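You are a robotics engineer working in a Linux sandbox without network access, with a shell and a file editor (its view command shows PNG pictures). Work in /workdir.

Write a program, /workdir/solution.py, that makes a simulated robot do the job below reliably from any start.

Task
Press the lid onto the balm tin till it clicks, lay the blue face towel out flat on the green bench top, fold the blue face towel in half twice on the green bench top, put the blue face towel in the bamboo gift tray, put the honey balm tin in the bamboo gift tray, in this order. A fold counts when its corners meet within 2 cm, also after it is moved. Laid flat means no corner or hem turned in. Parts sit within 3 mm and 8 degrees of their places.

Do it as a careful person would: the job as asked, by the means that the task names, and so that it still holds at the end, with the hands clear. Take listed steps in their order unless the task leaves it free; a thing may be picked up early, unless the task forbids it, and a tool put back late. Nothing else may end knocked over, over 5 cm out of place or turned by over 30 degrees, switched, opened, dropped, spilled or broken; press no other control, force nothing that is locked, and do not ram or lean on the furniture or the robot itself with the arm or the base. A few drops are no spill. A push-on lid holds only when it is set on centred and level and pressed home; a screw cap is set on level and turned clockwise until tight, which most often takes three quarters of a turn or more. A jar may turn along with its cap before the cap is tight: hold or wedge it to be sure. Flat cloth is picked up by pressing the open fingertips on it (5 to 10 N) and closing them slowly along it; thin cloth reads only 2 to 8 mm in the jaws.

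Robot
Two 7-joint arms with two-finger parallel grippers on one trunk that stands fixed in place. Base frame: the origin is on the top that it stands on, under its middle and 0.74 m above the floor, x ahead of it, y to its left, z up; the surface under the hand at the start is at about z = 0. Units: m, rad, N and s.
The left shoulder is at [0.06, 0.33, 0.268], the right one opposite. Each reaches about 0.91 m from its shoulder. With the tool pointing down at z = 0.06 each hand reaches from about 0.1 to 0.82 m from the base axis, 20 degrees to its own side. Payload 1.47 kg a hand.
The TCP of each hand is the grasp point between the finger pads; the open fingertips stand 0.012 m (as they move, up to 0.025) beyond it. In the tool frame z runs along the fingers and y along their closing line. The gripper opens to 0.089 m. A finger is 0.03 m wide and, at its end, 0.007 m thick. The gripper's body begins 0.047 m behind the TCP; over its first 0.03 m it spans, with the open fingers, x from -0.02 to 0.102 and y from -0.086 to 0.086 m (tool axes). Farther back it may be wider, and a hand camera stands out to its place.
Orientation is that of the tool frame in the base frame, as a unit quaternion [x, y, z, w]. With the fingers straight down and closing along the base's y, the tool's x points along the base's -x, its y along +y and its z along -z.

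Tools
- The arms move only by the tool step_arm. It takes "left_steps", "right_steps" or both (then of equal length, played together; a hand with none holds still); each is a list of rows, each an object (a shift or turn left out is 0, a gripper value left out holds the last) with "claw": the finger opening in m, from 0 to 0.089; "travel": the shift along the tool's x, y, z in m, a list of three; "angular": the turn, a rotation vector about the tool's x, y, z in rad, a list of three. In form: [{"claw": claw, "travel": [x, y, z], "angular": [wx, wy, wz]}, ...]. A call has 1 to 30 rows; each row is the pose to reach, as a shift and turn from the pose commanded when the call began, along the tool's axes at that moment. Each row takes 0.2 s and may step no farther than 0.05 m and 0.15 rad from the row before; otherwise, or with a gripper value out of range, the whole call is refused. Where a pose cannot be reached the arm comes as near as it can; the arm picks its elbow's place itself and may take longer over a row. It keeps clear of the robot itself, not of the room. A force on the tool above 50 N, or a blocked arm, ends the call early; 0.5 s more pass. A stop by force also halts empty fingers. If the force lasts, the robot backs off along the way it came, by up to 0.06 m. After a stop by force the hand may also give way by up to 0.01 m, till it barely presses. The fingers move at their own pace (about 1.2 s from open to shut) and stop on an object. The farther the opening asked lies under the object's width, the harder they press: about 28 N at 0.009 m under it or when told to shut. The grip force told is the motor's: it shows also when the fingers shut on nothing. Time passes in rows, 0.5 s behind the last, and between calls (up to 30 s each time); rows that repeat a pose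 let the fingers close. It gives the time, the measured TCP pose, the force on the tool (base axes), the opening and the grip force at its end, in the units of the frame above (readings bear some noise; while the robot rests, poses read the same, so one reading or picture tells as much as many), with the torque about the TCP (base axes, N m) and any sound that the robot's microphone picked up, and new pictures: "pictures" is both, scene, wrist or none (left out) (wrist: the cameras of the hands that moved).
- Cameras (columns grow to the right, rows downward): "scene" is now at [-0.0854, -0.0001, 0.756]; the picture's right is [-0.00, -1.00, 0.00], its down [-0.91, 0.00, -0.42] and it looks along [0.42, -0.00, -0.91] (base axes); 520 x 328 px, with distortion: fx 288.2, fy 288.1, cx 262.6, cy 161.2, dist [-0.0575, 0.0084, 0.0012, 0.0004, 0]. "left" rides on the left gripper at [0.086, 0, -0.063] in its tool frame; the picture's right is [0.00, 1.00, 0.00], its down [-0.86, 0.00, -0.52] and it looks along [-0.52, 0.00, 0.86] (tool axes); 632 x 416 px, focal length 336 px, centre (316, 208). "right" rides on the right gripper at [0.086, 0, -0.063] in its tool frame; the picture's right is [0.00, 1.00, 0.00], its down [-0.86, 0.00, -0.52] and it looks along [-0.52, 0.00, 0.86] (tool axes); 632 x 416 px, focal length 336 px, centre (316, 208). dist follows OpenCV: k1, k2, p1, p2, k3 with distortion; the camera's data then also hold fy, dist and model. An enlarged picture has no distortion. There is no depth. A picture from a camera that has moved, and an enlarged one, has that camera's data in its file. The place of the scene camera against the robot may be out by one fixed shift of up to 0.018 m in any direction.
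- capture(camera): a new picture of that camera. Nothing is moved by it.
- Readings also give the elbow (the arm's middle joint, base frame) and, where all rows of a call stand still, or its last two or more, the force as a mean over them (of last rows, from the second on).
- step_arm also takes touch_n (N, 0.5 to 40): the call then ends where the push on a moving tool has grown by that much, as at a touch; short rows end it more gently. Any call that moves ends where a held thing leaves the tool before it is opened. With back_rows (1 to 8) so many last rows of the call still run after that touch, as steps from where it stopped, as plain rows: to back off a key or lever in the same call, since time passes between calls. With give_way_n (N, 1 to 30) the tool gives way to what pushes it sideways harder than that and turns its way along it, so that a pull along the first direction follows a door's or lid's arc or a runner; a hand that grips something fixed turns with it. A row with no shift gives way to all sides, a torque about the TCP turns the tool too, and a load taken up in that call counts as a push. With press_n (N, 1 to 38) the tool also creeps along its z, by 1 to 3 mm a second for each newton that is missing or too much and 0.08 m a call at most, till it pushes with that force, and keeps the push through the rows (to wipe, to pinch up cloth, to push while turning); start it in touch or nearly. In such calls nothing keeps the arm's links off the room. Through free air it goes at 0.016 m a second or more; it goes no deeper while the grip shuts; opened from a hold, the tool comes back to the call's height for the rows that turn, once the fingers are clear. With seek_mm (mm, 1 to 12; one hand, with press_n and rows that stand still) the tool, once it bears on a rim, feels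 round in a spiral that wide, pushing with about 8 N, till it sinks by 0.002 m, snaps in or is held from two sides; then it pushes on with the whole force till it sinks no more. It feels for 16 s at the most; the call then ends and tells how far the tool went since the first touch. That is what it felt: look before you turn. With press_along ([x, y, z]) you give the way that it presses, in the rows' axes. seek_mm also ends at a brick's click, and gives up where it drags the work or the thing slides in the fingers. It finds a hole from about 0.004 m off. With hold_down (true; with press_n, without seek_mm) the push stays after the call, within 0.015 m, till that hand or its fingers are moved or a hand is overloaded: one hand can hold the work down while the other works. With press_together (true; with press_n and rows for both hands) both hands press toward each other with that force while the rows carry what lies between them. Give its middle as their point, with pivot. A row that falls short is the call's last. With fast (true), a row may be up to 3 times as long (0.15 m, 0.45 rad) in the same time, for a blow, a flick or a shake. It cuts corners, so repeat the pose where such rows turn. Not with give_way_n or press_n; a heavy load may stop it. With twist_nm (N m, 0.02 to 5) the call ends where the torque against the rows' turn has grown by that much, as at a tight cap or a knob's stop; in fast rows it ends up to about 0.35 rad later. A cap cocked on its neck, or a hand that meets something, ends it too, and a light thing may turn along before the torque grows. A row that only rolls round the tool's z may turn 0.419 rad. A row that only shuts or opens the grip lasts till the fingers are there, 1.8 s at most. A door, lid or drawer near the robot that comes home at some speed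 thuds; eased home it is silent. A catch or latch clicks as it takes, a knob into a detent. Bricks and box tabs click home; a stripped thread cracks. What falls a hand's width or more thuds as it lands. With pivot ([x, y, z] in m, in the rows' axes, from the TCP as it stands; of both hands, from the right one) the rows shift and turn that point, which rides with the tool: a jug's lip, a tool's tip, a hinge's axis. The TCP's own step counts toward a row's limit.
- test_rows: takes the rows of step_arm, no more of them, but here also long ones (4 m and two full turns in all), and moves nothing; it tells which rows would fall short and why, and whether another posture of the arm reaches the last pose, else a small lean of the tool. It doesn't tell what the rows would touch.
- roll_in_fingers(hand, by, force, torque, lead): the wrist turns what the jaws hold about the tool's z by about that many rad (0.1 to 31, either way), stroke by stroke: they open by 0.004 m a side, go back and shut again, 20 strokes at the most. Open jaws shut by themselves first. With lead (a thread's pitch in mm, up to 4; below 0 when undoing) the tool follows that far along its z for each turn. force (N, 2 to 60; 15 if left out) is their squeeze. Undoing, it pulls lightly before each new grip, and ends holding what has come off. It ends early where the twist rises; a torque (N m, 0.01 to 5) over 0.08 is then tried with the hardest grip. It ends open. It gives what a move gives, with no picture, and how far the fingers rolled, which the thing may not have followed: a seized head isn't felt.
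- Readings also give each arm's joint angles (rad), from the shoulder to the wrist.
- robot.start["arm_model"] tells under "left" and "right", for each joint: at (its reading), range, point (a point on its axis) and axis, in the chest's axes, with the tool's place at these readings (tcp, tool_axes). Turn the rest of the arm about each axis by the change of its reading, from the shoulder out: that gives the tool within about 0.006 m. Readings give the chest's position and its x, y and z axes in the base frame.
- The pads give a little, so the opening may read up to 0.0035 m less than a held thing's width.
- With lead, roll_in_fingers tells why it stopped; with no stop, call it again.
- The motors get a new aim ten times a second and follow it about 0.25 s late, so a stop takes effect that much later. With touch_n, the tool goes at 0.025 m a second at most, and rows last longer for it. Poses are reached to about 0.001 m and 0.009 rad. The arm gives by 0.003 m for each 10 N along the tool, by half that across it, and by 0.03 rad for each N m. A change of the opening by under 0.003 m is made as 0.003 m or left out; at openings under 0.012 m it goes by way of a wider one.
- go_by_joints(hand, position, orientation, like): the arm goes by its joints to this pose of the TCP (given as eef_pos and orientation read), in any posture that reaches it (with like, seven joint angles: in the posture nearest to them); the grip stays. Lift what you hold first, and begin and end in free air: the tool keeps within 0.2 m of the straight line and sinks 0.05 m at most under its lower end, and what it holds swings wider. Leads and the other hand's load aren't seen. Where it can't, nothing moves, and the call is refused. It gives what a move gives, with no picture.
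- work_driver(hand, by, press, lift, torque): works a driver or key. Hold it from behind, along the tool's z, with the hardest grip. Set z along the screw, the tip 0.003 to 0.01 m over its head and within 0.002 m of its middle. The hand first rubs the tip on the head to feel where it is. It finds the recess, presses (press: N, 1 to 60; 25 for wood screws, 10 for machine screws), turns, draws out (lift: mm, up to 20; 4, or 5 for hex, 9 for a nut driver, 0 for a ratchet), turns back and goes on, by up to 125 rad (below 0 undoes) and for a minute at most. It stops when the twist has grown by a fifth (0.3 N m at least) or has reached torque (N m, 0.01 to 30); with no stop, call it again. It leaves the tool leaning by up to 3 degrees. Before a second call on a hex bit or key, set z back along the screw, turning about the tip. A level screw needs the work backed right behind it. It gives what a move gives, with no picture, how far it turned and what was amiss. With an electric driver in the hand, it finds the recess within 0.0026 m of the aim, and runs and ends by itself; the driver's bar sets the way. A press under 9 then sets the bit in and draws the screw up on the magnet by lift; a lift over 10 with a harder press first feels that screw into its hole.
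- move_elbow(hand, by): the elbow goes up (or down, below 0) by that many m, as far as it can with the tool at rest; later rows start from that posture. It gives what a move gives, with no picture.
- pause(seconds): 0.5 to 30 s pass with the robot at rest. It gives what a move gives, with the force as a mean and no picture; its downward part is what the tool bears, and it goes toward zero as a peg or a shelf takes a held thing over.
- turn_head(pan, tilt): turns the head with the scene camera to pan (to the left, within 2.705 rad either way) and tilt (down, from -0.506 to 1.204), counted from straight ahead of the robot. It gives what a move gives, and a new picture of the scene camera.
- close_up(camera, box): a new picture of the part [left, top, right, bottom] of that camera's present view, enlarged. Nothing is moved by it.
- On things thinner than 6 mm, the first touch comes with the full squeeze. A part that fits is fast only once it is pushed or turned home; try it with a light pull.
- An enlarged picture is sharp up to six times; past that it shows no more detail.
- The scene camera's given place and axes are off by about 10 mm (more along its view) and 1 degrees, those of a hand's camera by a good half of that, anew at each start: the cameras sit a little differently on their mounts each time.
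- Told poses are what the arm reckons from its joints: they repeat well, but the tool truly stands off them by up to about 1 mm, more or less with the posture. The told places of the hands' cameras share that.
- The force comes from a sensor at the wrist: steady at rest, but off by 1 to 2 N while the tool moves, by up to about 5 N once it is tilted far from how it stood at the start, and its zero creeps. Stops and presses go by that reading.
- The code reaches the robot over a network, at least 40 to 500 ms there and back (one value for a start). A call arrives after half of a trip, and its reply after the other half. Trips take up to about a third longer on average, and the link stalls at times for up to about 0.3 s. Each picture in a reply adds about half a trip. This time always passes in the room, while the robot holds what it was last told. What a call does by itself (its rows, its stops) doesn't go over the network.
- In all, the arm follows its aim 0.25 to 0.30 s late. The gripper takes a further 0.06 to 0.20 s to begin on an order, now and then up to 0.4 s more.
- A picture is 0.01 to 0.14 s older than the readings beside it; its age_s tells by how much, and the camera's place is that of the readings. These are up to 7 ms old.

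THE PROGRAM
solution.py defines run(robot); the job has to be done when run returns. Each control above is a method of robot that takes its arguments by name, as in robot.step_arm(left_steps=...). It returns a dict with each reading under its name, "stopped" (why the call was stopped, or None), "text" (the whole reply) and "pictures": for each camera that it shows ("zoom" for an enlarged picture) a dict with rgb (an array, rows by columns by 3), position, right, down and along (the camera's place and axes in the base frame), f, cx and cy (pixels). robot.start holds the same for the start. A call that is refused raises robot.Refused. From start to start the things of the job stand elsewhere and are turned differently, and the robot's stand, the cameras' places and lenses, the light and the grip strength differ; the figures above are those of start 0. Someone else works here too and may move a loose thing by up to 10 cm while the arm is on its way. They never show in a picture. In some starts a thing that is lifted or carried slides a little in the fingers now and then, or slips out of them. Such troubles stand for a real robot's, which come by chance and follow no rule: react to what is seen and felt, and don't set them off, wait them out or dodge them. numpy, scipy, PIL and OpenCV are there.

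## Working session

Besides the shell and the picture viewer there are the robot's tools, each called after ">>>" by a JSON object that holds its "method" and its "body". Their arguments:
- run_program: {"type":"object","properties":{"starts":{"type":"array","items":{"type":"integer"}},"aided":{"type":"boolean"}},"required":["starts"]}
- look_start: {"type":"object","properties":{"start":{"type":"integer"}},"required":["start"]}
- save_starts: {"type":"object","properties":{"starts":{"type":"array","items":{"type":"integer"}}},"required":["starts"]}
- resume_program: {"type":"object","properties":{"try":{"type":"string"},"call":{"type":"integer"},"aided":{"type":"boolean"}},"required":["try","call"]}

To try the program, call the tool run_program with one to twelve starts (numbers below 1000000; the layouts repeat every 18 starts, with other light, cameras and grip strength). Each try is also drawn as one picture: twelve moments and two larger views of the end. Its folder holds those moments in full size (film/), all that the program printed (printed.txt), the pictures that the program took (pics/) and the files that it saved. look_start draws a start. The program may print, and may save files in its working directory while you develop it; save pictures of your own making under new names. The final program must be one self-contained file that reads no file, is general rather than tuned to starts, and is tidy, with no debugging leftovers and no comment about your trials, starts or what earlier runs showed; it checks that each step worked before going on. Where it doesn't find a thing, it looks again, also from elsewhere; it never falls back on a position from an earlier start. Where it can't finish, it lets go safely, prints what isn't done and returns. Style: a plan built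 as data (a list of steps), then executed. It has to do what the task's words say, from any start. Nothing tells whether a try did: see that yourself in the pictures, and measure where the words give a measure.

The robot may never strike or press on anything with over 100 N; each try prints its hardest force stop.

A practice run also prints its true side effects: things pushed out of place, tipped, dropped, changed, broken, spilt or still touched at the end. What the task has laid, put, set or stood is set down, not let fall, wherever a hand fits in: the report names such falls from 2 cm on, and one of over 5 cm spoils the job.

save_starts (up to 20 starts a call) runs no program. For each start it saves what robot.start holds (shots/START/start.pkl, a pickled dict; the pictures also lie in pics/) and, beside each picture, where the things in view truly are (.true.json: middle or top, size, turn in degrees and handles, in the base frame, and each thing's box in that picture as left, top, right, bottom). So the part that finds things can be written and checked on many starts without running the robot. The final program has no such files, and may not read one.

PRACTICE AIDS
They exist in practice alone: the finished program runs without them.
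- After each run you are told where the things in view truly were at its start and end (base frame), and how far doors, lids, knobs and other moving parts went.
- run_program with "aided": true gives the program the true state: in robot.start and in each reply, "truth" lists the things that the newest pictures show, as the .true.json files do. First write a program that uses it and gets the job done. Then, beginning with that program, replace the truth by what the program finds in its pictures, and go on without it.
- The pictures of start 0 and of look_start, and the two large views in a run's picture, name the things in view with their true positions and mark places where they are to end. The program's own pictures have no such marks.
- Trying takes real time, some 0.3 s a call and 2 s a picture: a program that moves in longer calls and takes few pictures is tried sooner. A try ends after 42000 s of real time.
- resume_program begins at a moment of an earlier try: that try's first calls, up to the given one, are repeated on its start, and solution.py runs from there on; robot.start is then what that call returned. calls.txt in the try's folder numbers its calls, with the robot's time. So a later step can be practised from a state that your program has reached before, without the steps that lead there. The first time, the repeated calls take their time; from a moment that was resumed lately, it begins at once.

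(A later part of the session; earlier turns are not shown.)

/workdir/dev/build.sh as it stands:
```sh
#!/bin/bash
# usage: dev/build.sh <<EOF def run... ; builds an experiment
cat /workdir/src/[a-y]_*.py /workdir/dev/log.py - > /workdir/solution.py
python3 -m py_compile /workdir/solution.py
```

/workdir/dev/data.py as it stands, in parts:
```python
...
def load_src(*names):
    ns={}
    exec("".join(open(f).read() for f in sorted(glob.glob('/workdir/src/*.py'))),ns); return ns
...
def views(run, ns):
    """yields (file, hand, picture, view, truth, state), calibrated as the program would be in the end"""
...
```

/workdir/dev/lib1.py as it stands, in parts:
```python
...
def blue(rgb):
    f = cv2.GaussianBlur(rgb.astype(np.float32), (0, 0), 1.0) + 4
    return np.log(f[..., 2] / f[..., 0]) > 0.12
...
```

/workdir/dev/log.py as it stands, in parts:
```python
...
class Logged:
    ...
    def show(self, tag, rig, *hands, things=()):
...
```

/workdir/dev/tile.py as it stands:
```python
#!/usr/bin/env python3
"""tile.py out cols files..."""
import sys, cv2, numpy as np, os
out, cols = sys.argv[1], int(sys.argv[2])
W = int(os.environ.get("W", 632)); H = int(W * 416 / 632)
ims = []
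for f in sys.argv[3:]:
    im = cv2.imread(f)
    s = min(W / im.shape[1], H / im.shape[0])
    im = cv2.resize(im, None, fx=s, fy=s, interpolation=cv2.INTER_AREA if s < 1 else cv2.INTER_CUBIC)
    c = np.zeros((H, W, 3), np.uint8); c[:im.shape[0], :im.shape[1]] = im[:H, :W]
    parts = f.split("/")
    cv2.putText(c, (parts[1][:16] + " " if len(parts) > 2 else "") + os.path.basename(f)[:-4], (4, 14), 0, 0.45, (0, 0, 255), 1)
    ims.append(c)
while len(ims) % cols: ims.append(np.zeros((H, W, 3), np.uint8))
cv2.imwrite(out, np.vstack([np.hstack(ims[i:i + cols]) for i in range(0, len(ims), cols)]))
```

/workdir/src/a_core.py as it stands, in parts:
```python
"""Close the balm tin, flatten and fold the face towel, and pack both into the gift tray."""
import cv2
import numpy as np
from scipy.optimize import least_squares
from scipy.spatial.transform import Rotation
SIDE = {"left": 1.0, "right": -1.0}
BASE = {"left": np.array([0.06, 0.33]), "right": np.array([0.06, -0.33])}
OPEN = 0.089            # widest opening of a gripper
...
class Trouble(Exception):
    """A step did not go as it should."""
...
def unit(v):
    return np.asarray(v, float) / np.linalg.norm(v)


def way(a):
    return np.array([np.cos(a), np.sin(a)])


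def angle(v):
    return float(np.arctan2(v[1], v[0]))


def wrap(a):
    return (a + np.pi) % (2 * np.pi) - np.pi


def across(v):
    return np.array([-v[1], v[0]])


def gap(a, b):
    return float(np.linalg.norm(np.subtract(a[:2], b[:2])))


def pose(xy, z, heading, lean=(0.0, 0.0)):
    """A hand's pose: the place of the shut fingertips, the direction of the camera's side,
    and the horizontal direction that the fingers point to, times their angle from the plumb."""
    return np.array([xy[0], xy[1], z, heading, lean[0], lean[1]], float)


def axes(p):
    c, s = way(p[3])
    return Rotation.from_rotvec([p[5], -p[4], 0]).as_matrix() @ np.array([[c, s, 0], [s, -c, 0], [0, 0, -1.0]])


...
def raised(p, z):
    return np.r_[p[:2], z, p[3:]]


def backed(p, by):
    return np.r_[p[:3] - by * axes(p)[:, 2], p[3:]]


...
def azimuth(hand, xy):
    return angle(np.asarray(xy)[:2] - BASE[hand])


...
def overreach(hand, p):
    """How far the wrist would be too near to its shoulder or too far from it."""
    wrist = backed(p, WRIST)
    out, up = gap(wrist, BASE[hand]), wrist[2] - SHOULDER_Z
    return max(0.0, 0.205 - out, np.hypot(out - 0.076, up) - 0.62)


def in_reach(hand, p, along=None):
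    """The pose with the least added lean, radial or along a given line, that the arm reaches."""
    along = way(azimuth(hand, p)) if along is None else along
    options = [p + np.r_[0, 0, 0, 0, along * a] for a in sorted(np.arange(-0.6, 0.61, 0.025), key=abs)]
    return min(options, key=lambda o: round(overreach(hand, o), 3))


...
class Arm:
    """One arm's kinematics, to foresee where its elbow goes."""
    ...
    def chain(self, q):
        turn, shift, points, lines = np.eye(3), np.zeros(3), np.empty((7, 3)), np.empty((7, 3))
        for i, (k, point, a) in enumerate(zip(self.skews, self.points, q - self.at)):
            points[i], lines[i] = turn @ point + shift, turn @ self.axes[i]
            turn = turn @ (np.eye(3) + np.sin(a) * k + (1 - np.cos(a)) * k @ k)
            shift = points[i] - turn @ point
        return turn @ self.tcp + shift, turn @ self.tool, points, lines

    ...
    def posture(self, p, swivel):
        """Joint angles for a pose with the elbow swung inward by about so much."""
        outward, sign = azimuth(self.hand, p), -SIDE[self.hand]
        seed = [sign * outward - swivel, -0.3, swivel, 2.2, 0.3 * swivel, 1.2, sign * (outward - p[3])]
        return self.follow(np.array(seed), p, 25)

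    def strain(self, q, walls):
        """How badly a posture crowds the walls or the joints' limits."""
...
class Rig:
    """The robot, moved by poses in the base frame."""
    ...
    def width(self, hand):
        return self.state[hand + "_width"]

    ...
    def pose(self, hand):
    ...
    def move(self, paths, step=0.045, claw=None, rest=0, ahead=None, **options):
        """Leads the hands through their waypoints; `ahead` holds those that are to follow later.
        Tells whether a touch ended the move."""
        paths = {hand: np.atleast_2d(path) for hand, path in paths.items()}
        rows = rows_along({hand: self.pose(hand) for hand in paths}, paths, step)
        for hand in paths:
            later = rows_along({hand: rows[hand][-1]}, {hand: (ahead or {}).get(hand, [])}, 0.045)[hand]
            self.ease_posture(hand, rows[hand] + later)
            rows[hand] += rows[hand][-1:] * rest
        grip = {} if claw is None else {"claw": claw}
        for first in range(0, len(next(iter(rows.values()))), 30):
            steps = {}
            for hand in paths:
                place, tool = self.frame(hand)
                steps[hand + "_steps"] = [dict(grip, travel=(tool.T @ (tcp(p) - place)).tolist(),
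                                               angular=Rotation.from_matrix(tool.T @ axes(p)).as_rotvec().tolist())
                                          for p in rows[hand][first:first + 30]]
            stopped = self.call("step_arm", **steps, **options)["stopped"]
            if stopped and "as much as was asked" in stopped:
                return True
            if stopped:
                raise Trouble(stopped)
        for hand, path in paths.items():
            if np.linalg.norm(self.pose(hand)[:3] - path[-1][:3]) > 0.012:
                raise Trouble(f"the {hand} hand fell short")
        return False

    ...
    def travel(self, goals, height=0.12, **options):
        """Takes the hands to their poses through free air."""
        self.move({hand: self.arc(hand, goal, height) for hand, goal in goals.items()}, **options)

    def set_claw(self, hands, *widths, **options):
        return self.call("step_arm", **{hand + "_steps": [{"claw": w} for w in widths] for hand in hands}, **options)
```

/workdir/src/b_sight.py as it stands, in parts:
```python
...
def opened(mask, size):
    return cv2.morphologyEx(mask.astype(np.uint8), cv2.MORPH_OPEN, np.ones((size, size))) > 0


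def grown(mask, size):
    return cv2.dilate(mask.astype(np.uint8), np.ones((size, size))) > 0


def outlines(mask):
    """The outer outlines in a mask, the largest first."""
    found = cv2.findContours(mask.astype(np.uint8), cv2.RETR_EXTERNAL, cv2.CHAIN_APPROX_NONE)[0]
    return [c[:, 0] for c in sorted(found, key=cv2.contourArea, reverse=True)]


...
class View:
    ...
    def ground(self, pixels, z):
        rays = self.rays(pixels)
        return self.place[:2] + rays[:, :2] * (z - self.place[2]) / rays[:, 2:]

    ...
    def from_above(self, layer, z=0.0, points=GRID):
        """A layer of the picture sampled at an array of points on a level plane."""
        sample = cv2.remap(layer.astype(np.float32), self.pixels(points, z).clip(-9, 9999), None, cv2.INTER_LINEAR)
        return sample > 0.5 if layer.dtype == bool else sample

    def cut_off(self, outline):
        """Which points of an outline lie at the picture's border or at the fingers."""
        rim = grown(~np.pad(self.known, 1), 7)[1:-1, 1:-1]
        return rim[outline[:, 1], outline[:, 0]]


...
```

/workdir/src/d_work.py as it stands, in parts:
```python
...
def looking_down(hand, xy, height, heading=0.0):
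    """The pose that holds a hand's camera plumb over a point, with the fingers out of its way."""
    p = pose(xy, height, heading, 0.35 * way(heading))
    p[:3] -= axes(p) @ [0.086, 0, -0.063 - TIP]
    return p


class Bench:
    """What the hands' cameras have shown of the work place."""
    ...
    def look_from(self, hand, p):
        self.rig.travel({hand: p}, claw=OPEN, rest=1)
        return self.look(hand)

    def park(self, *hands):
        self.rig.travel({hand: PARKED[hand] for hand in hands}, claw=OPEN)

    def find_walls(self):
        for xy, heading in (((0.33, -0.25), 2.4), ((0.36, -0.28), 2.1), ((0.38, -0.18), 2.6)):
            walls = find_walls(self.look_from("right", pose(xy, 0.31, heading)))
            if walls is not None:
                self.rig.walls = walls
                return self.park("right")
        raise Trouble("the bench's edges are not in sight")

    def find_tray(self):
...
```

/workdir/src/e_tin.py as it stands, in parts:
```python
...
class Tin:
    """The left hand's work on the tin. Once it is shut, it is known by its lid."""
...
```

View /workdir/v/a.png

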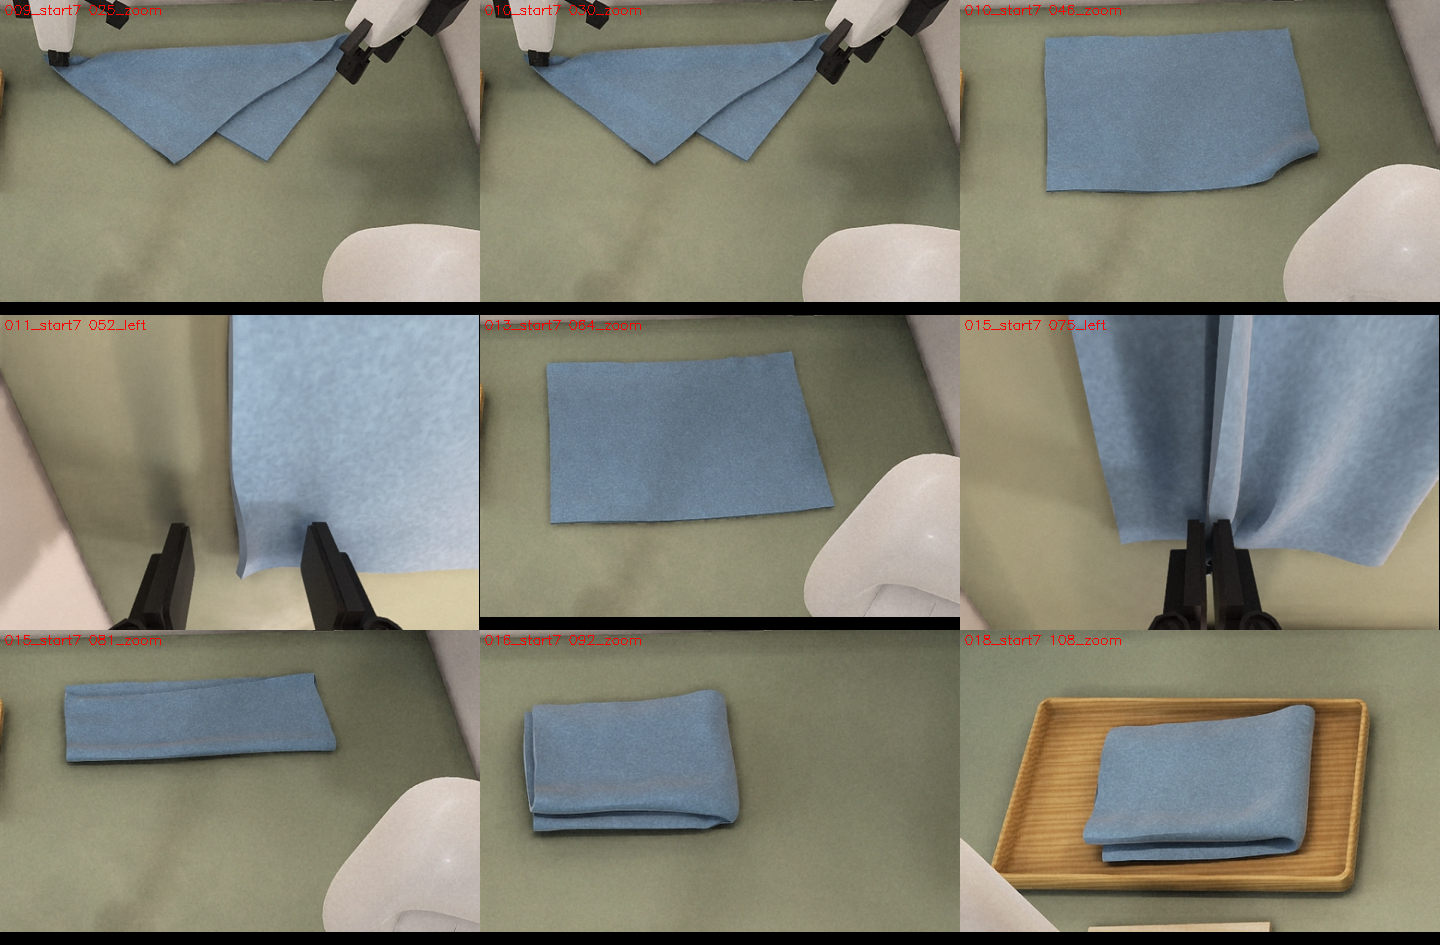

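```bash
cd /workdir && cat > /tmp/g.py <<'EOF'
import sys,json,pickle; sys.path.insert(0,'dev')
from data import *
ns=load_src(); globals().update(ns)
np.set_printoptions(precision=3,suppress=True,linewidth=200)
for s in range(18):
    T={t['name']:t for t in json.load(open(f'shots/{s}/pics/000_scene.true.json'))['things']}
    c=np.array(T['blue face towel']['own_corners']); m=np.array(T['blue face towel']['centre']); b=T['green bench top']['top']
    tr=T.get('bamboo gift tray',T.get('bamboo gift tray inside')); trc=tr.get('centre',tr.get('top'))
    print(s,'wall',round(b[0]+.3775,3),round(b[1]-.595,3),'heap',m[:2],'c3',c[3,:2],'dist base',round(gap(c[3],BASE['right']),3),'dir',round(np.degrees(angle(c[3]-m))),'tray',trc[:2],tr['yaw'], 'board',T.get('balm board',{}).get('centre'))
st=pickle.load(open('shots/0/start.pkl','rb'))
a=Arm(st,'right')
for xy in [(0.43,-0.36),(0.36,-0.27),(0.33,-0.33),(0.28,-0.33),(0.25,-0.33),(0.43,0.0),(0.5,0.1)]:
    for h in (0.48,0.4):
        p=looking_down('right',xy,h); q,e=a.posture(p,0.0)
        print(xy,h,p[:3],'over',round(overreach('right',p),3),'err',round(e,4),q,round(a.strain(q,[0.6,-0.5]),2))
EOF
python3 /tmp/g.py
```

```text
0 wall 0.692 -0.59 heap [ 0.337 -0.326] c3 [ 0.184 -0.374] dist base 0.132 dir -163 tray [0.465, 0.284] -8.0 board [0.257, 0.3, 0.005]
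1 wall 0.692 -0.59 heap [ 0.435 -0.24 ] c3 [ 0.297 -0.32 ] dist base 0.237 dir -150 tray [0.475, 0.335] -9.0 board [0.257, 0.3, 0.005]
2 wall 0.693 -0.59 heap [ 0.338 -0.289] c3 [ 0.181 -0.332] dist base 0.121 dir -165 tray [0.459, 0.331] -6.0 board None
3 wall 0.693 -0.49 heap [ 0.414 -0.185] c3 [ 0.298 -0.256] dist base 0.249 dir -149 tray [0.464, 0.383] 6.0 board None
4 wall 0.693 -0.49 heap [ 0.386 -0.237] c3 [ 0.234 -0.271] dist base 0.184 dir -167 tray [0.474, 0.399] -8.0 board [0.241, 0.38, 0.005]
5 wall 0.693 -0.49 heap [ 0.325 -0.163] c3 [ 0.222 -0.278] dist base 0.17 dir -132 tray [0.457, 0.433] 4.0 board [0.257, 0.4, 0.005]
6 wall 0.693 -0.79 heap [ 0.399 -0.428] c3 [ 0.244 -0.464] dist base 0.228 dir -167 tray [0.475, 0.096] -4.0 board [0.241, 0.071, 0.005]
7 wall 0.692 -0.59 heap [ 0.432 -0.245] c3 [ 0.316 -0.304] dist base 0.257 dir -153 tray [0.445, 0.305] -2.0 board [0.257, 0.3, 0.005]
8 wall 0.593 -0.69 heap [ 0.296 -0.32 ] c3 [ 0.166 -0.358] dist base 0.11 dir -164 tray [0.373, 0.223] -2.0 board [0.157, 0.2, 0.005]
9 wall 0.692 -0.59 heap [ 0.317 -0.307] c3 [ 0.2   -0.409] dist base 0.161 dir -139 tray [0.447, 0.288] -5.0 board [0.229, 0.293, 0.005]
10 wall 0.692 -0.49 heap [ 0.418 -0.145] c3 [ 0.312 -0.262] dist base 0.261 dir -132 tray [0.457, 0.434] -1.0 board None
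11 wall 0.692 -0.59 heap [ 0.423 -0.347] c3 [ 0.277 -0.379] dist base 0.222 dir -168 tray [0.476, 0.315] -9.0 board [0.257, 0.3, 0.005]
12 wall 0.643 -0.49 heap [ 0.375 -0.255] c3 [ 0.223 -0.299] dist base 0.166 dir -164 tray [0.427, 0.402] -7.0 board None
13 wall 0.692 -0.69 heap [ 0.412 -0.351] c3 [ 0.261 -0.392] dist base 0.21 dir -165 tray [0.448, 0.195] 0.0 board [0.257, 0.2, 0.005]
14 wall 0.643 -0.54 heap [ 0.334 -0.19 ] c3 [ 0.185 -0.214] dist base 0.171 dir -171 tray [0.401, 0.386] -2.0 board [0.207, 0.35, 0.005]
15 wall 0.643 -0.54 heap [ 0.35  -0.221] c3 [ 0.205 -0.217] dist base 0.184 dir 178 tray [0.392, 0.381] 2.0 board [0.207, 0.35, 0.005]
16 wall 0.692 -0.49 heap [ 0.455 -0.187] c3 [ 0.303 -0.235] dist base 0.261 dir -162 tray [0.473, 0.421] -9.0 board None
17 wall 0.693 -0.49 heap [ 0.366 -0.21 ] c3 [ 0.218 -0.235] dist base 0.184 dir -170 tray [0.465, 0.388] 5.0 board [0.257, 0.4, 0.005]
(0.43, -0.36) 0.48 [ 0.379 -0.36   0.368] over 0.0 err 0.0 [-0.095 -0.834 -0.019  2.357  0.025  1.27  -0.114] 0.0
(0.43, -0.36) 0.4 [ 0.379 -0.36   0.288] over 0.0 err 0.0 [-0.096 -0.886 -0.021  2.612  0.025  1.067 -0.12 ] 0.0
(0.36, -0.27) 0.48 [ 0.309 -0.27   0.368] over 0.038 err 0.0 [ 0.245 -1.049  0.05   2.435 -0.052  1.418  0.277] 6.69
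(0.36, -0.27) 0.4 [ 0.309 -0.27   0.288] over 0.038 err 0.0 [ 0.252 -1.152  0.056  2.705 -0.048  1.251  0.291] 7.91
(0.33, -0.33) 0.48 [ 0.279 -0.33   0.368] over 0.079 err 0.0 [-0.    -1.186 -0.     2.472 -0.     1.506 -0.   ] 0.36
(0.33, -0.33) 0.4 [ 0.279 -0.33   0.288] over 0.079 err 0.0 [-0.    -1.329 -0.     2.749 -0.     1.372 -0.   ] 0.36
(0.28, -0.33) 0.48 [ 0.229 -0.33   0.368] over 0.129 err 0.0 [-0.    -1.348 -0.     2.488 -0.     1.651 -0.   ] 0.36
(0.28, -0.33) 0.4 [ 0.229 -0.33   0.288] over 0.129 err 0.0 [-0.    -1.542 -0.     2.769 -0.     1.565 -0.   ] 0.36
(0.25, -0.33) 0.48 [ 0.199 -0.33   0.368] over 0.159 err 0.0 [-0.    -1.436 -0.     2.485 -0.     1.743 -0.   ] 0.36
(0.25, -0.33) 0.4 [ 0.199 -0.33   0.288] over 0.159 err 0.0001 [-0.    -1.659 -0.     2.765 -0.     1.685 -0.   ] 0.36
(0.43, 0.0) 0.48 [0.379 0.    0.368] over 0.0 err 0.0 [ 0.797 -0.257  0.132  1.922 -0.256  1.27   0.98 ] 0.0
(0.43, 0.0) 0.4 [0.379 0.    0.288] over 0.0 err 0.0 [ 0.783 -0.26   0.14   2.15  -0.279  1.051  1.037] 0.0
(0.5, 0.1) 0.48 [0.449 0.1   0.368] over 0.0 err 0.0001 [ 0.853  0.173  0.119  1.445 -0.316  1.332  1.014] 0.0
(0.5, 0.1) 0.4 [0.449 0.1   0.288] over 0.0 err 0.0 [ 0.842  0.156  0.114  1.691 -0.337  1.111  1.076] 0.0
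```

```bash
cd /workdir && cat > /tmp/g.py <<'EOF'
import sys,json,pickle; sys.path.insert(0,'dev')
from data import *
ns=load_src(); globals().update(ns)
np.set_printoptions(precision=2,suppress=True,linewidth=200)
st=pickle.load(open('shots/0/start.pkl','rb'))
a=Arm(st,'right')
print(a.range.T)
for z in (0,0.05,0.1,0.15,0.2,0.25,0.325,0.45):
    for out in (0.1,0.13,0.16,0.19,0.22):
        p=pose((0.06+out,-0.33),z,0.0); q,e=a.posture(p,0.0)
        play=np.minimum(q-a.range[:,0],a.range[:,1]-q)
        print(z,out,'err',round(e,4),q[[1,3,5]],'play',round(play.min(),2),play.argmin(), 'elbow',a.chain(q)[2][3])
EOF
python3 /tmp/g.py
cat > /tmp/c.py <<'EOF'
import sys,json,pickle; sys.path.insert(0,'dev')
from data import *
ns=load_src(); globals().update(ns)
np.set_printoptions(precision=2,suppress=True,linewidth=200)
for run in sorted(glob.glob('runs/02[12]_*')):
    for f,h,p,v,T,st in views(run,ns):
        m=(v.blue-v.red>0.3)&v.known
        m=opened(m,9)
        if m.sum()>500:
            w=opened((~v.greenish)&v.known&~grown(m,15)&(v.blue>0.1),9)
            print(f[5:],m.sum(),'towel red',np.percentile(v.red[m],[2,50,98]),'blue',np.percentile(v.blue[m],[2,50,98]),'d',np.percentile((v.blue-v.red)[m],[2,50,98]), 'white', (np.percentile(v.red[w],[2,50,98]),np.percentile((v.blue-v.red)[w],[50,98])) if w.sum()>500 else None)
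EOF
python3 /tmp/c.py
```

```text
[[-3.05 -2.02 -3.05 -0.05 -3.05 -1.66 -3.05]
 [ 3.05  2.06  3.05  3.16  3.05  3.11  3.05]]
0 0.1 err 0.0299 [-1.96  3.56  1.55] play -0.4 3 elbow [-0.23 -0.33  0.2 ]
0 0.13 err 0.0001 [-1.61  3.51  1.25] play -0.35 3 elbow [-0.24 -0.33  0.31]
0 0.16 err 0.0001 [-0.8   3.34  0.6 ] play -0.18 3 elbow [-0.11 -0.33  0.51]
0 0.19 err 0.0 [-0.53  3.23  0.45] play -0.07 3 elbow [-0.04 -0.33  0.55]
0 0.22 err 0.0 [-0.36  3.12  0.38] play 0.03 3 elbow [ 0.   -0.33  0.56]
0.05 0.1 err 0.0001 [-2.43  3.47  2.1 ] play -0.4 1 elbow [-0.17 -0.33  0.08]
0.05 0.13 err 0.0 [-1.65  3.37  1.42] play -0.21 3 elbow [-0.24 -0.33  0.3 ]
0.05 0.16 err 0.0 [-1.17  3.28  1.04] play -0.12 3 elbow [-0.19 -0.33  0.43]
0.05 0.19 err 0.0 [-0.87  3.19  0.82] play -0.03 3 elbow [-0.13 -0.33  0.5 ]
0.05 0.22 err 0.0 [-0.65  3.09  0.7 ] play 0.07 3 elbow [-0.08 -0.33  0.53]
0.1 0.1 err 0.0 [-1.9   3.26  1.78] play -0.1 3 elbow [-0.23 -0.33  0.22]
0.1 0.13 err 0.0 [-1.57  3.22  1.5 ] play -0.06 3 elbow [-0.23 -0.33  0.32]
0.1 0.16 err 0.0 [-1.28  3.16  1.26] play -0.0 3 elbow [-0.21 -0.33  0.4 ]
0.1 0.19 err 0.0 [-1.03  3.09  1.08] play 0.07 3 elbow [-0.17 -0.33  0.46]
0.1 0.22 err 0.0002 [-0.83  3.01  0.96] play 0.15 3 elbow [-0.12 -0.33  0.5 ]
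0.15 0.1 err 0.0 [-1.71  3.09  1.76] play 0.07 3 elbow [-0.24 -0.33  0.28]
0.15 0.13 err 0.0 [-1.49  3.06  1.57] play 0.1 3 elbow [-0.23 -0.33  0.34]
0.15 0.16 err 0.0001 [-1.29  3.02  1.41] play 0.14 3 elbow [-0.21 -0.33  0.4 ]
0.15 0.19 err 0.0 [-1.09  2.97  1.27] play 0.19 3 elbow [-0.18 -0.33  0.45]
0.15 0.22 err 0.0 [-0.92  2.9   1.16] play 0.26 3 elbow [-0.14 -0.33  0.49]
0.2 0.1 err 0.0 [-1.57  2.92  1.79] play 0.24 3 elbow [-0.23 -0.33  0.32]
0.2 0.13 err 0.0001 [-1.41  2.9   1.65] play 0.26 3 elbow [-0.22 -0.33  0.37]
0.2 0.16 err 0.0 [-1.25  2.87  1.52] play 0.29 3 elbow [-0.2  -0.33  0.41]
0.2 0.19 err 0.0 [-1.09  2.82  1.41] play 0.34 3 elbow [-0.18 -0.33  0.45]
0.2 0.22 err 0.0 [-0.95  2.77  1.32] play 0.39 3 elbow [-0.15 -0.33  0.48]
0.25 0.1 err 0.0002 [-1.45  2.75  1.84] play 0.41 3 elbow [-0.22 -0.33  0.35]
0.25 0.13 err 0.0001 [-1.33  2.74  1.73] play 0.42 3 elbow [-0.21 -0.33  0.39]
0.25 0.16 err 0.0 [-1.2   2.71  1.63] play 0.45 3 elbow [-0.19 -0.33  0.42]
0.25 0.19 err 0.0 [-1.06  2.67  1.54] play 0.49 3 elbow [-0.17 -0.33  0.46]
0.25 0.22 err 0.0001 [-0.94  2.62  1.46] play 0.54 3 elbow [-0.15 -0.33  0.48]
0.325 0.1 err 0.0 [-1.29  2.49  1.94] play 0.67 3 elbow [-0.21 -0.33  0.4 ]
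0.325 0.13 err 0.0001 [-1.19  2.48  1.86] play 0.68 3 elbow [-0.19 -0.33  0.43]
0.325 0.16 err 0.0 [-1.09  2.45  1.78] play 0.71 3 elbow [-0.18 -0.33  0.45]
0.325 0.19 err 0.0002 [-0.98  2.42  1.7 ] play 0.74 3 elbow [-0.16 -0.33  0.47]
0.325 0.22 err 0.0001 [-0.88  2.38  1.64] play 0.78 3 elbow [-0.13 -0.33  0.5 ]
0.45 0.1 err 0.0 [-1.01  2.    2.15] play 0.96 5 elbow [-0.16 -0.33  0.47]
0.45 0.13 err 0.0001 [-0.94  1.99  2.09] play 1.02 5 elbow [-0.14 -0.33  0.48]
0.45 0.16 err 0.0 [-0.86  1.97  2.03] play 1.07 5 elbow [-0.13 -0.33  0.5 ]
0.45 0.19 err 0.0 [-0.78  1.94  1.98] play 1.12 5 elbow [-0.11 -0.33  0.51]
0.45 0.22 err 0.0 [-0.7   1.9   1.94] play 1.17 5 elbow [-0.09 -0.33  0.53]
021_start22/pics/003_right.png 23995 towel red [-0.21 -0.17 -0.08] blue [0.24 0.3  0.36] d [0.33 0.47 0.56] white (array([0.05, 0.06, 0.07]), array([0.08, 0.1 ]))
021_start24/pics/005_right.png 12736 towel red [-0.22 -0.16 -0.08] blue [0.23 0.28 0.35] d [0.31 0.44 0.57] white (array([0.03, 0.04, 0.06]), array([0.08, 0.1 ]))
021_start26/pics/003_right.png 25956 towel red [-0.2  -0.17 -0.09] blue [0.25 0.32 0.35] d [0.34 0.49 0.55] white (array([0.03, 0.04, 0.07]), array([0.1 , 0.12]))
022_start22/pics/003_right.png 23841 towel red [-0.21 -0.17 -0.08] blue [0.24 0.3  0.36] d [0.33 0.47 0.56] white (array([0.05, 0.06, 0.07]), array([0.08, 0.1 ]))
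022_start23/pics/002_right.png 20484 towel red [-0.19 -0.15 -0.08] blue [0.25 0.29 0.34] d [0.33 0.44 0.52] white (array([0.  , 0.03, 0.07]), array([0.12, 0.15]))
022_start23/pics/007_left.png 4746 towel red [-0.21 -0.14 -0.07] blue [0.23 0.27 0.34] d [0.31 0.42 0.55] white (array([-0.04,  0.02,  0.04]), array([0.12, 0.22]))
022_start24/pics/005_right.png 12784 towel red [-0.22 -0.16 -0.08] blue [0.23 0.28 0.35] d [0.31 0.44 0.57] white (array([0.03, 0.04, 0.06]), array([0.08, 0.1 ]))
022_start28/pics/004_right.png 24157 towel red [-0.22 -0.16 -0.08] blue [0.24 0.29 0.37] d [0.32 0.45 0.58] white (array([0.05, 0.06, 0.08]), array([0.07, 0.11]))
022_start28/pics/008_left.png 5533 towel red [-0.21 -0.16 -0.08] blue [0.22 0.27 0.33] d [0.32 0.43 0.54] white (array([0.02, 0.05, 0.07]), array([0.09, 0.13]))
022_start28/pics/013_left.png 1290 towel red [-0.02 -0.01  0.  ] blue [0.29 0.3  0.31] d [0.3  0.31 0.32] white (array([-0.05,  0.01,  0.07]), array([0.2 , 0.31]))
```

```bash
cd /workdir && python3 - <<'EOF'
p='src/a_core.py'; s=open(p).read()
s=s.replace('''    return max(0.0, 0.205 - out, np.hypot(out - 0.076, up) - 0.62)''','''    return max(0.0, np.interp(up, [0.06, 0.19], [0.205, 0.13]) - out, np.hypot(out - 0.076, up) - 0.62)''')
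s=s.replace("path[-1][:3]) > 0.012:","path[-1][:3]) > 0.02:")
open(p,'w').write(s)
EOF
cat > src/c_cloth.py <<'EOF'


# ---------------------------------------------------------------- the towel's shape

TOWEL_LENGTH, TOWEL_WIDTH = 0.41, 0.295


def blue_mask(view):
    return opened((view.blue - view.red > 0.24) & (view.red < -0.04) & view.known, 3)


def fit_line(points):
    """A point and the direction of the line that most of the points keep to."""
    line = cv2.fitLine(np.asarray(points, np.float32), cv2.DIST_HUBER, 0.001, 1e-5, 1e-3).ravel().astype(float)
    return line[2:], line[:2]


def crossing(first, second):
    (a, u), (b, v) = first, second
    return a + u * ((b - a) @ across(v)) / (u @ across(v))


def distances(points, a, b):
    """From each point to the stretch between a and b."""
    share = np.clip((points - a) @ (b - a) / gap(a, b) ** 2, 0, 1)
    return np.linalg.norm(points - a - share[:, None] * (b - a), axis=1)


class Corner:
    """A point of the towel's outline, with the directions of the two edges that leave it."""

    def __init__(self, place, edges):
        self.place, self.edges = place, edges
        self.inward = unit(edges[0] + edges[1])
        self.opening = float(np.arccos(edges[0] @ edges[1]))


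class Cloth:
    """The towel's outline on the bench as one view shows it, in points 2 mm apart."""

    def __init__(self, view, outline, z):
        self.view, self.z = view, z
        rough = gaussian_filter1d(view.ground(outline, z), 1.0, axis=0, mode="wrap")
        run = np.r_[0, np.cumsum(np.linalg.norm(np.diff(rough, axis=0), axis=1))]
        marks = np.arange(0, run[-1], 0.002)
        self.points = np.stack([np.interp(marks, run, column) for column in rough.T], 1)
        self.seen = np.interp(marks, run, view.cut_off(outline)) == 0
        self.whole = bool(self.seen.all())
        moments = cv2.moments(self.points.astype(np.float32) * 1000)
        self.middle = np.array([moments["m10"], moments["m01"]]) / moments["m00"] / 1000
        self.spread = moments["m00"] / 1e6 / (TOWEL_LENGTH * TOWEL_WIDTH)

    def depth(self, xy):
        """How far a point lies inside the outline."""
        return cv2.pointPolygonTest(self.points.astype(np.float32) * 1000, tuple(1000.0 * xy), True) / 1000

    def corners(self, span=15):
        ahead, behind = (np.roll(self.points, shift, 0) - self.points for shift in (-span, span))
        openings = np.abs(wrap(np.arctan2(*ahead.T) - np.arctan2(*behind.T)))
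        found = []
        for i in np.nonzero((openings == minimum_filter1d(openings, 2 * span + 1, mode="wrap")) & (openings < 2.3))[0]:
            sides = [(i + sign * np.arange(3, span + 8)) % len(self.points) for sign in (1, -1)]
            sides = [side[self.seen[side]] for side in sides]
            if not self.seen[i] or min(map(len, sides)) < 8 or self.depth(self.points[i] + (ahead[i] + behind[i]) / 3) < 0:
                continue
            lines = [fit_line(self.points[side]) for side in sides]
            edges = [u * np.sign(u @ (a - self.points[i])) for a, u in lines]
            sharp = crossing(*lines) if abs(edges[0] @ edges[1]) < 0.9 else self.points[i]
            found.append(Corner(sharp if gap(sharp, self.points[i]) < 0.008 else self.points[i], edges))
        return found

    def quad(self):
        """The corners of the four-sided figure that fits best, clockwise from the near left one,
        and how far figure and outline stray from each other."""
        box = cv2.boxPoints(cv2.minAreaRect(self.points.astype(np.float32) * 1000)).astype(float) / 1000
        box = np.array(sorted(box, key=lambda p: wrap(np.pi - angle(p - box.mean(0)) + np.pi) ))
        owner = np.argmin([distances(self.points, a, b) for a, b in zip(box, np.roll(box, -1, 0))], axis=0)
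        if np.bincount(owner, minlength=4).min() < 10:
            return box, np.inf
        lines = [fit_line(self.points[owner == side]) for side in range(4)]
        quad = np.array([crossing(lines[side - 1], lines[side]) for side in range(4)])
        stray = np.min([distances(self.points, a, b) for a, b in zip(quad, np.roll(quad, -1, 0))], axis=0).max()
        return quad, max(stray, *(-self.depth(corner) for corner in quad))

    def hem_evidence(self, a, b):
        """How much of the stretch from a to b runs along the outline, and how plainly an edge shows along the rest."""
        stations = np.linspace(a, b, 40)[3:-3]
        depths = np.array([self.depth(station) for station in stations])
        inner = stations[depths > 0.022]
        if depths.min() < -0.025:
            return 0.0, 0.0
        if not len(inner):
            return 1.0, 0.0
        band = inner[:, None] + np.linspace(-0.016, 0.016, 33)[:, None] * across(unit(b - a))
        return 1 - len(inner) / len(stations), float(np.median(self.view.from_above(self.view.edges, 0.012, band).max(1)))


def find_cloth(view, z=0.005):
    for outline in outlines(blue_mask(view))[:1]:
        if cv2.contourArea(outline) > 1500:
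            return Cloth(view, outline, z)
    return None
EOF
sed -i 's/^from scipy.optimize import least_squares/from scipy.ndimage import gaussian_filter1d, minimum_filter1d\nfrom scipy.optimize import least_squares/' src/a_core.py
python3 - <<'EOF'
p='/workdir/src/c_cloth.py'; s=open(p).read()
s=s.replace("key=lambda p: wrap(np.pi - angle(p - box.mean(0)) + np.pi) ))","key=lambda p: -angle(p - box.mean(0))))")
open(p,'w').write(s)
EOF
cat > src/f_towel.py <<'EOF'


# ---------------------------------------------------------------- the towel

INWARD = {"left": -np.pi / 2, "right": np.pi / 2}      # from each hand to the other, while both hold the towel
LAYING = [(0.03, 1.02), (0.2, 0.9), (0.54, 0.66), (0.85, 0.36), (1.05, 0.12), (1.12, 0.06)]  # ahead and up, in towel widths
HEM_INSET = 0.02                                        # of a grip from its corner


class Towel:
    """Both hands' work on the towel."""

    def __init__(self, rig, bench):
        self.rig, self.bench = rig, bench
        self.place = None
        self.cloth = None
        self.twist = {}         # of each holding hand's heading against the way to the other grip

    def zone(self):
        """The far left corner of where the towel is spread out."""
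        tray = self.bench.tray
        edge = tray["middle"][1] - tray["size"][1] / 2 - abs(tray["length"][0]) * tray["size"][0] / 2
        return np.array([min(0.58, self.rig.walls[0] - 0.08), max(edge - 0.075, self.rig.walls[1] + TOWEL_LENGTH + 0.12)])

    def look(self, z=0.005):
        """Looks down on the whole towel."""
        self.bench.park("left")
        middle = self.zone() - [TOWEL_WIDTH / 2, TOWEL_LENGTH / 2]
        places = [middle - [0.04, 0.08] if self.place is None else self.place, middle, middle + [0, 0.25], middle - [0.12, 0]]
        for height in (0.48, 0.5, 0.56, 0.6, 0.6, 0.6, 0.6):
            xy = np.clip(places.pop(0) if places else middle, [0.3, self.rig.walls[1] + 0.22], [self.rig.walls[0] - 0.15, 0.2])
            cloth = find_cloth(self.bench.look_from("right", in_reach("right", looking_down("right", xy, height))), z)
            if cloth and cloth.whole:
                self.cloth, self.place = cloth, cloth.middle
                return cloth
            if cloth:
                places.insert(0, (cloth.points.min(0) + cloth.points.max(0)) / 2)
        raise Trouble("the towel is not in sight as a whole")

    def grip(self, hand, xy, inward, later):
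        """The pose for a pinch that closes across `inward`, such that the wrist can follow to a later place."""
        options = []
        for twist in np.pi * np.arange(-2, 3):
            heading = INWARD[hand] + wrap(angle(inward) - INWARD[hand]) + twist
            p = in_reach(hand, pose(xy, 0, heading), way(heading))
            winding = max(abs(heading - azimuth(hand, xy)), abs(INWARD[hand] + twist - azimuth(hand, later)))
            cost = 5 * max(0.0, winding - 2.3) + 0.5 * (twist != 0) + 50 * overreach(hand, p) + 100 * self.crowding(p)
            options.append((cost, twist, p))
        cost, self.twist[hand], p = min(options, key=lambda option: option[0])
        return p

    def crowding(self, p):
        """How far the gripper's body would come too near to a wall."""
        body = p[:2] + np.array([[0.11, 0.035, -0.1], [0.11, -0.035, -0.1], [0, 0.07, -0.1], [0, -0.07, -0.1],
                                 [-0.05, 0, -0.2]]) @ axes(p)[:2].T
        return max(0.0, body[:, 0].max() + 0.012 - self.rig.walls[0], self.rig.walls[1] + 0.012 - body[:, 1].min())

    def sight(self, hand, corner, z=0.005, reach=0.03):
        """The corner as the hand over it sees it."""
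        cloth = find_cloth(self.bench.look(hand), z)
        near = [c for c in (cloth.corners() if cloth else []) if gap(c.place, corner.place) < reach and c.inward @ corner.inward > 0.7]
        if not near:
            raise Trouble("the towel's corner is not where it showed")
        return min(near, key=lambda c: gap(c.place, corner.place))

    def hover(self, grips):
        self.rig.travel({hand: backed(p, 0.085) for hand, p in grips.items()}, claw=OPEN, rest=1,
                        ahead={hand: [p] for hand, p in grips.items()})

    def pinch(self, grips, width=0.05, force=7):
        self.rig.move({hand: [backed(p, 0.06), backed(p, 0.025)] for hand, p in grips.items()}, step=0.02, claw=width, rest=1)
        self.rig.move({hand: backed(p, -0.006) for hand, p in grips.items()}, step=0.005, touch_n=2.5)
        self.rig.set_claw(grips, width, width, width, width / 2, 0.0, press_n=force)
        self.check_hold(*grips)

    def check_hold(self, *hands):
        for hand in hands:
            if not 0.0015 < self.rig.width(hand) < 0.03:
                raise Trouble(f"the {hand} hand doesn't hold the towel")

    def release(self, *hands, width=0.02):
        self.rig.set_claw(hands, width)
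        self.rig.move({hand: backed(self.rig.pose(hand), 0.07) for hand in hands}, step=0.025)

    def take_tip(self, hand, corner, later):
        self.hover({hand: self.grip(hand, corner.place + 0.04 * corner.inward, corner.inward, later)})
        corner = self.sight(hand, corner)
        self.pinch({hand: self.grip(hand, corner.place + 0.04 * corner.inward, corner.inward, later)})

    def hem_grips(self, corners, later):
        """The poses for two pinches near the ends of a hem."""
        grips = {}
        for hand, other in (("left", "right"), ("right", "left")):
            corner, along = corners[hand], unit(corners[other].place - corners[hand].place)
            hem = max(corner.edges, key=lambda edge: edge @ along)
            if corner.opening < 1.15:
                xy = corner.place + 0.035 * corner.inward
            else:
                xy = corner.place + HEM_INSET * hem + 0.004 * unit(corner.inward - hem * (corner.inward @ hem))
            grips[hand] = self.grip(hand, xy, along, later[hand])
        return grips

    def take_hem(self, corners, later):
        self.hover(self.hem_grips(corners, later))
        corners = {hand: self.sight(hand, corner) for hand, corner in corners.items()}
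        self.pinch(self.hem_grips(corners, later))
        return corners

    def held_at(self, x, z, span):
        """The poses of both hands that hold a stretch of the towel across the middle of its zone."""
        middle = self.zone()[1] - TOWEL_LENGTH / 2
        return {hand: in_reach(hand, pose((x, middle + SIDE[hand] * span / 2), z, INWARD[hand] + self.twist.get(hand, 0)), way(0))
                for hand in SIDE}

    def lay(self, longest, depth):
        """Hangs the towel up between the hands, draws it taut and lays it down away from the robot."""
        last = self.zone()[0] - 0.02
        first = max(0.19, last - 1.12 * depth)
        here = {hand: self.rig.pose(hand) for hand in SIDE}
        span = min(gap(*here.values()), longest - 0.01) - 0.01
        hung = self.held_at(first, 1.1 * depth, span)
        self.rig.move({hand: [raised(here[hand], max(0.1, here[hand][2])), raised((here[hand] + hung[hand]) / 2, hung[hand][2]),
                              hung[hand]] for hand in SIDE}, step=0.035, rest=2)
        self.rig.move(self.held_at(first, 1.1 * depth, longest), step=0.004, touch_n=2)
        span = gap(self.rig.pose("left"), self.rig.pose("right")) - 0.004
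        self.check_hold(*SIDE)
        self.note("hung")
        path = [self.held_at(first + (last - first) * ahead / 1.12, up * depth, span) for ahead, up in LAYING]
        self.rig.move({hand: [poses[hand] for poses in path] for hand in SIDE}, step=0.03)
        self.note("laid")
        self.release(*SIDE)
        self.place = self.zone() - [depth / 2, TOWEL_LENGTH / 2]

    def lay_by_tips(self, cloth):
        """Lifts the towel by a tip, trails it over the bench, and lays it out by that tip and the trailing one."""
        later = self.held_at(0.2, 0.3, 0.45)
        tips = cloth.corners()
        if not tips:
            raise Trouble("the towel shows no corner")
        self.take_tip("right", max(tips, key=lambda c: gap(c.place, cloth.middle) - 0.05 * c.opening), later["right"])
        self.note("tip")
        start, heading = self.zone() - [0.2, 0.02], INWARD["right"] + self.twist["right"]
        here = self.rig.pose("right")
        trail = [in_reach("right", pose(start - [0, by], z, heading)) for by, z in ((0, 0.49), (0.08, 0.435), (0.25, 0.355), (0.37, 0.245))]
        self.rig.move({"right": [raised(here, 0.12), in_reach("right", raised((here + trail[0]) / 2, 0.4)), trail[0]]}, rest=3, ahead={"right": trail})
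        self.rig.move({"right": trail}, step=0.035)
        self.check_hold("right")
        cloth = find_cloth(self.bench.look_from("left", in_reach("left", looking_down("left", start - [0, 0.02], 0.33))))
        tips = cloth.corners() if cloth else []
        if not tips:
            raise Trouble("the towel's trailing tip is not in sight")
        self.take_tip("left", max(tips, key=lambda c: c.place[1]), later["left"])
        self.note("second tip")
        self.lay(0.47, 0.24)

    def long_hem(self, cloth):
        """The corners at the ends of a long hem that lies open on top, if there is one."""
        options = []
        for a, b in combinations(cloth.corners(), 2):
            misfit = abs(gap(a.place, b.place) - TOWEL_LENGTH)
            if misfit > 0.06 or max(a.opening, b.opening) > 2.0:
                continue
            outer, edge = cloth.hem_evidence(a.place, b.place)
            print("      hem", a.place, b.place, round(gap(a.place, b.place), 3), round(a.opening, 2), round(b.opening, 2), outer, round(edge, 3))
            if (outer > 0.85 and cloth.spread > 0.65) or (0.3 < outer <= 0.85 and edge > 0.015):
                slant = abs(unit(b.place - a.place)[0])
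                options.append((misfit + 0.02 * slant - 0.05 * outer - edge - 0.02 * (a.place[0] + b.place[0]), a, b))
        if not options:
            return None
        return dict(zip(SIDE, sorted(min(options, key=lambda option: option[0])[1:], key=lambda c: -c.place[1])))

    def spread(self):
        """One round towards a flat towel."""
        cloth = self.look()
        corners = self.long_hem(cloth)
        if corners is None:
            return self.lay_by_tips(cloth)
        self.take_hem(corners, self.held_at(0.2, 0.3, 0.37))
        self.note("hem")
        self.lay(TOWEL_LENGTH - 0.02, TOWEL_WIDTH)

    def sides(self, z=0.005):
        """The towel's corners, its near, right, far and left sides' lengths, and how far it strays from those sides."""
        quad, stray = self.look(z).quad()
        return quad, np.linalg.norm(np.roll(quad, -1, 0) - quad, axis=1), stray

    def flat(self):
        quad, sides, stray = self.sides()
        print("      quad", quad.ravel(), sides, round(stray, 4), round(self.cloth.spread, 3))
        return stray < 0.01 and (np.abs(sides - [TOWEL_LENGTH, TOWEL_WIDTH] * 2) < 0.016).all()
EOF
sed -i 's/^import cv2/from itertools import combinations\n\nimport cv2/' src/a_core.py
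cat > dev/exp_head.py <<'EOF'
TIN, LID, TW = "honey balm tin", "balm tin lid", "blue face towel"
def setup(robot):
    L = Logged(robot); r = Rig(L); b = Bench(r); t = Tin(r, b); w = Towel(r, b)
    def note(tag, pic=True):
        if pic: L.capture(camera="scene")
        L.show(tag, r, "left", "right", things=[TW])
    w.note = note
    return L, r, b, t, w
EOF
sed -i 's#/workdir/dev/log.py - #/workdir/dev/log.py /workdir/dev/exp_head.py - #' dev/build.sh
dev/build.sh <<'EOF'
def run(robot):
    L, r, b, t, w = setup(robot)
    b.find_walls(); print("walls", r.walls); print(b.find_tray(), w.zone())
    for i in range(5):
        f = w.flat(); w.note(f"round {i} flat {f}", False)
        if f: break
        w.spread()
EOF
```

```text
(no output)
```

>>> {"method": "run_program", "body": {"starts": [19], "aided": true}}

```text
start 19: the program crashed; ended at 42 s after 19 calls; force stops 0; side effects: none; picture: runs/023_start19/film.png
truly, at the start (base frame, m): balm tin lid middle [0.097, 0.176, 0.006], turned -11.0 degrees; blue face towel middle [0.435, -0.24, 0.02], its own corners [[0.42, -0.137, 0.019], [0.509, -0.172, 0.003], [0.487, -0.183, 0.029], [0.297, -0.32, 0.003]], 26% lying open; green bench top top [0.314, 0.005, 0.0], turned -90.0 degrees; bamboo gift tray inside top [0.475, 0.335, 0.005], turned -9.0 degrees; honey balm tin middle [0.286, 0.235, 0.022], turned 45.0 degrees; bamboo gift tray middle [0.475, 0.335, 0.014], turned -9.0 degrees; balm board middle [0.257, 0.3, 0.005], turned -90.0 degrees
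truly, at the end (base frame, m): balm tin lid middle [0.097, 0.176, 0.006], turned -11.0 degrees; blue face towel middle [0.426, -0.243, 0.019], its own corners [[0.42, -0.137, 0.019], [0.509, -0.172, 0.003], [0.484, -0.192, 0.037], [0.252, -0.329, 0.014]], 30% lying open; green bench top top [0.314, 0.005, 0.0], turned -90.0 degrees; bamboo gift tray inside top [0.475, 0.335, 0.005], turned -9.0 degrees; honey balm tin middle [0.286, 0.235, 0.022], turned 45.0 degrees; bamboo gift tray middle [0.475, 0.335, 0.014], turned -9.0 degrees; balm board middle [0.257, 0.3, 0.005], turned -90.0 degrees
   [1] go_by_joints  []
walls [ 0.693 -0.589]
{'middle': array([0.476, 0.336]), 'length': array([0.166, 0.986]), 'size': array([0.216, 0.34 ]), 'whole': True} [0.58  0.073]
      quad [ 0.392 -0.121  0.588 -0.229  0.453 -0.331  0.305 -0.351] [0.224 0.17  0.149 0.246] 0.0429 0.264
[9] t=21.2 real=19 round 0 flat False | l [ 0.36   0.46   0.25   0.401 -0.004 -0.001] F[-0.1, 0.1, 0.1] w=0.0888 g=0.2 | r [ 0.341 -0.212  0.368 -0.002  0.35   0.004] F[0.0, 0.1, -0.1] w=0.0888 g=0.1
      own [[0.42, -0.137, 0.019], [0.509, -0.172, 0.003], [0.487, -0.183, 0.029], [0.297, -0.32, 0.003]] open 0.26 top 0.06
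[18] t=40.0 real=68 tip | l [ 0.36   0.46   0.25   0.401  0.004 -0.001] F[-0.1, -0.2, -0.1] w=0.0888 g=0.1 | r [ 0.341 -0.31   0.006  0.17   0.002 -0.002] F[0.3, -0.5, 6.4] w=0.0036 g=6.4
      own [[0.42, -0.137, 0.019], [0.509, -0.172, 0.003], [0.48, -0.185, 0.028], [0.297, -0.326, 0.014]] open 0.24 top 0.059
   [19] step_arm stopped in row 6 (right hand): the held thing left the tool; the commanded pose is now the measured one []
Traceback (most recent call last):
  File "solution.py", line 1038, in run
    w.spread()
    ~~~~~~~~^^
  File "solution.py", line 972, in spread
    return self.lay_by_tips(cloth)
           ~~~~~~~~~~~~~~~~^^^^^^^
  File "solution.py", line 940, in lay_by_tips
    self.rig.move({"right": [raised(here, 0.12), in_reach("right", raised((here + trail[0]) / 2, 0.4)), trail[0]]}, rest=3, ahead={"right": trail})
    ~~~~~~~~~~~~~^^^^^^^^^^^^^^^^^^^^^^^^^^^^^^^^^^^^^^^^^^^^^^^^^^^^^^^^^^^^^^^^^^^^^^^^^^^^^^^^^^^^^^^^^^^^^^^^^^^^^^^^^^^^^^^^^^^^^^^^^^^^^^^^^^
  File "solution.py", line 243, in move
    raise Trouble(stopped)
<run_path>.Trouble: stopped in row 6 (right hand): the held thing left the tool; the commanded pose is now the measured one
```

```bash
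cd /workdir && cat runs/023_start19/calls.txt | cut -c1-200; ls runs/023_start19/pics runs/023_start19/film; W=640 dev/tile.py v/a.png 2 runs/023_start19/pics/*right.png runs/023_start19/film/*11*.png
```

```text
1 2.5 s go_by_joints
2 5.0 s step_arm
3 5.1 s capture
4 10.0 s step_arm
5 16.1 s step_arm
6 16.2 s capture
7 18.7 s step_arm
8 21.2 s step_arm
9 21.3 s capture
10 23.7 s step_arm
11 26.2 s step_arm
12 26.3 s capture
13 28.9 s step_arm
14 29.1 s capture
15 30.9 s step_arm
16 32.9 s step_arm
17 40.0 s step_arm
18 40.1 s capture
19 41.9 s step_arm
runs/023_start19/film:
00_0s.png
01_5s.png
02_5s.png
03_16s.png
04_21s.png
05_26s.png
06_26s.png
07_33s.png
08_40s.png
09_40s.png
10_40s.png
11_42s.png

runs/023_start19/pics:
000_left.json
000_left.png
000_right.json
000_right.png
000_scene.json
000_scene.png
003_right.json
003_right.png
008_left.json
008_left.png
012_right.json
012_right.png
016_right.json
016_right.png
018_right.json
018_right.png
024_scene.json
024_scene.png
```

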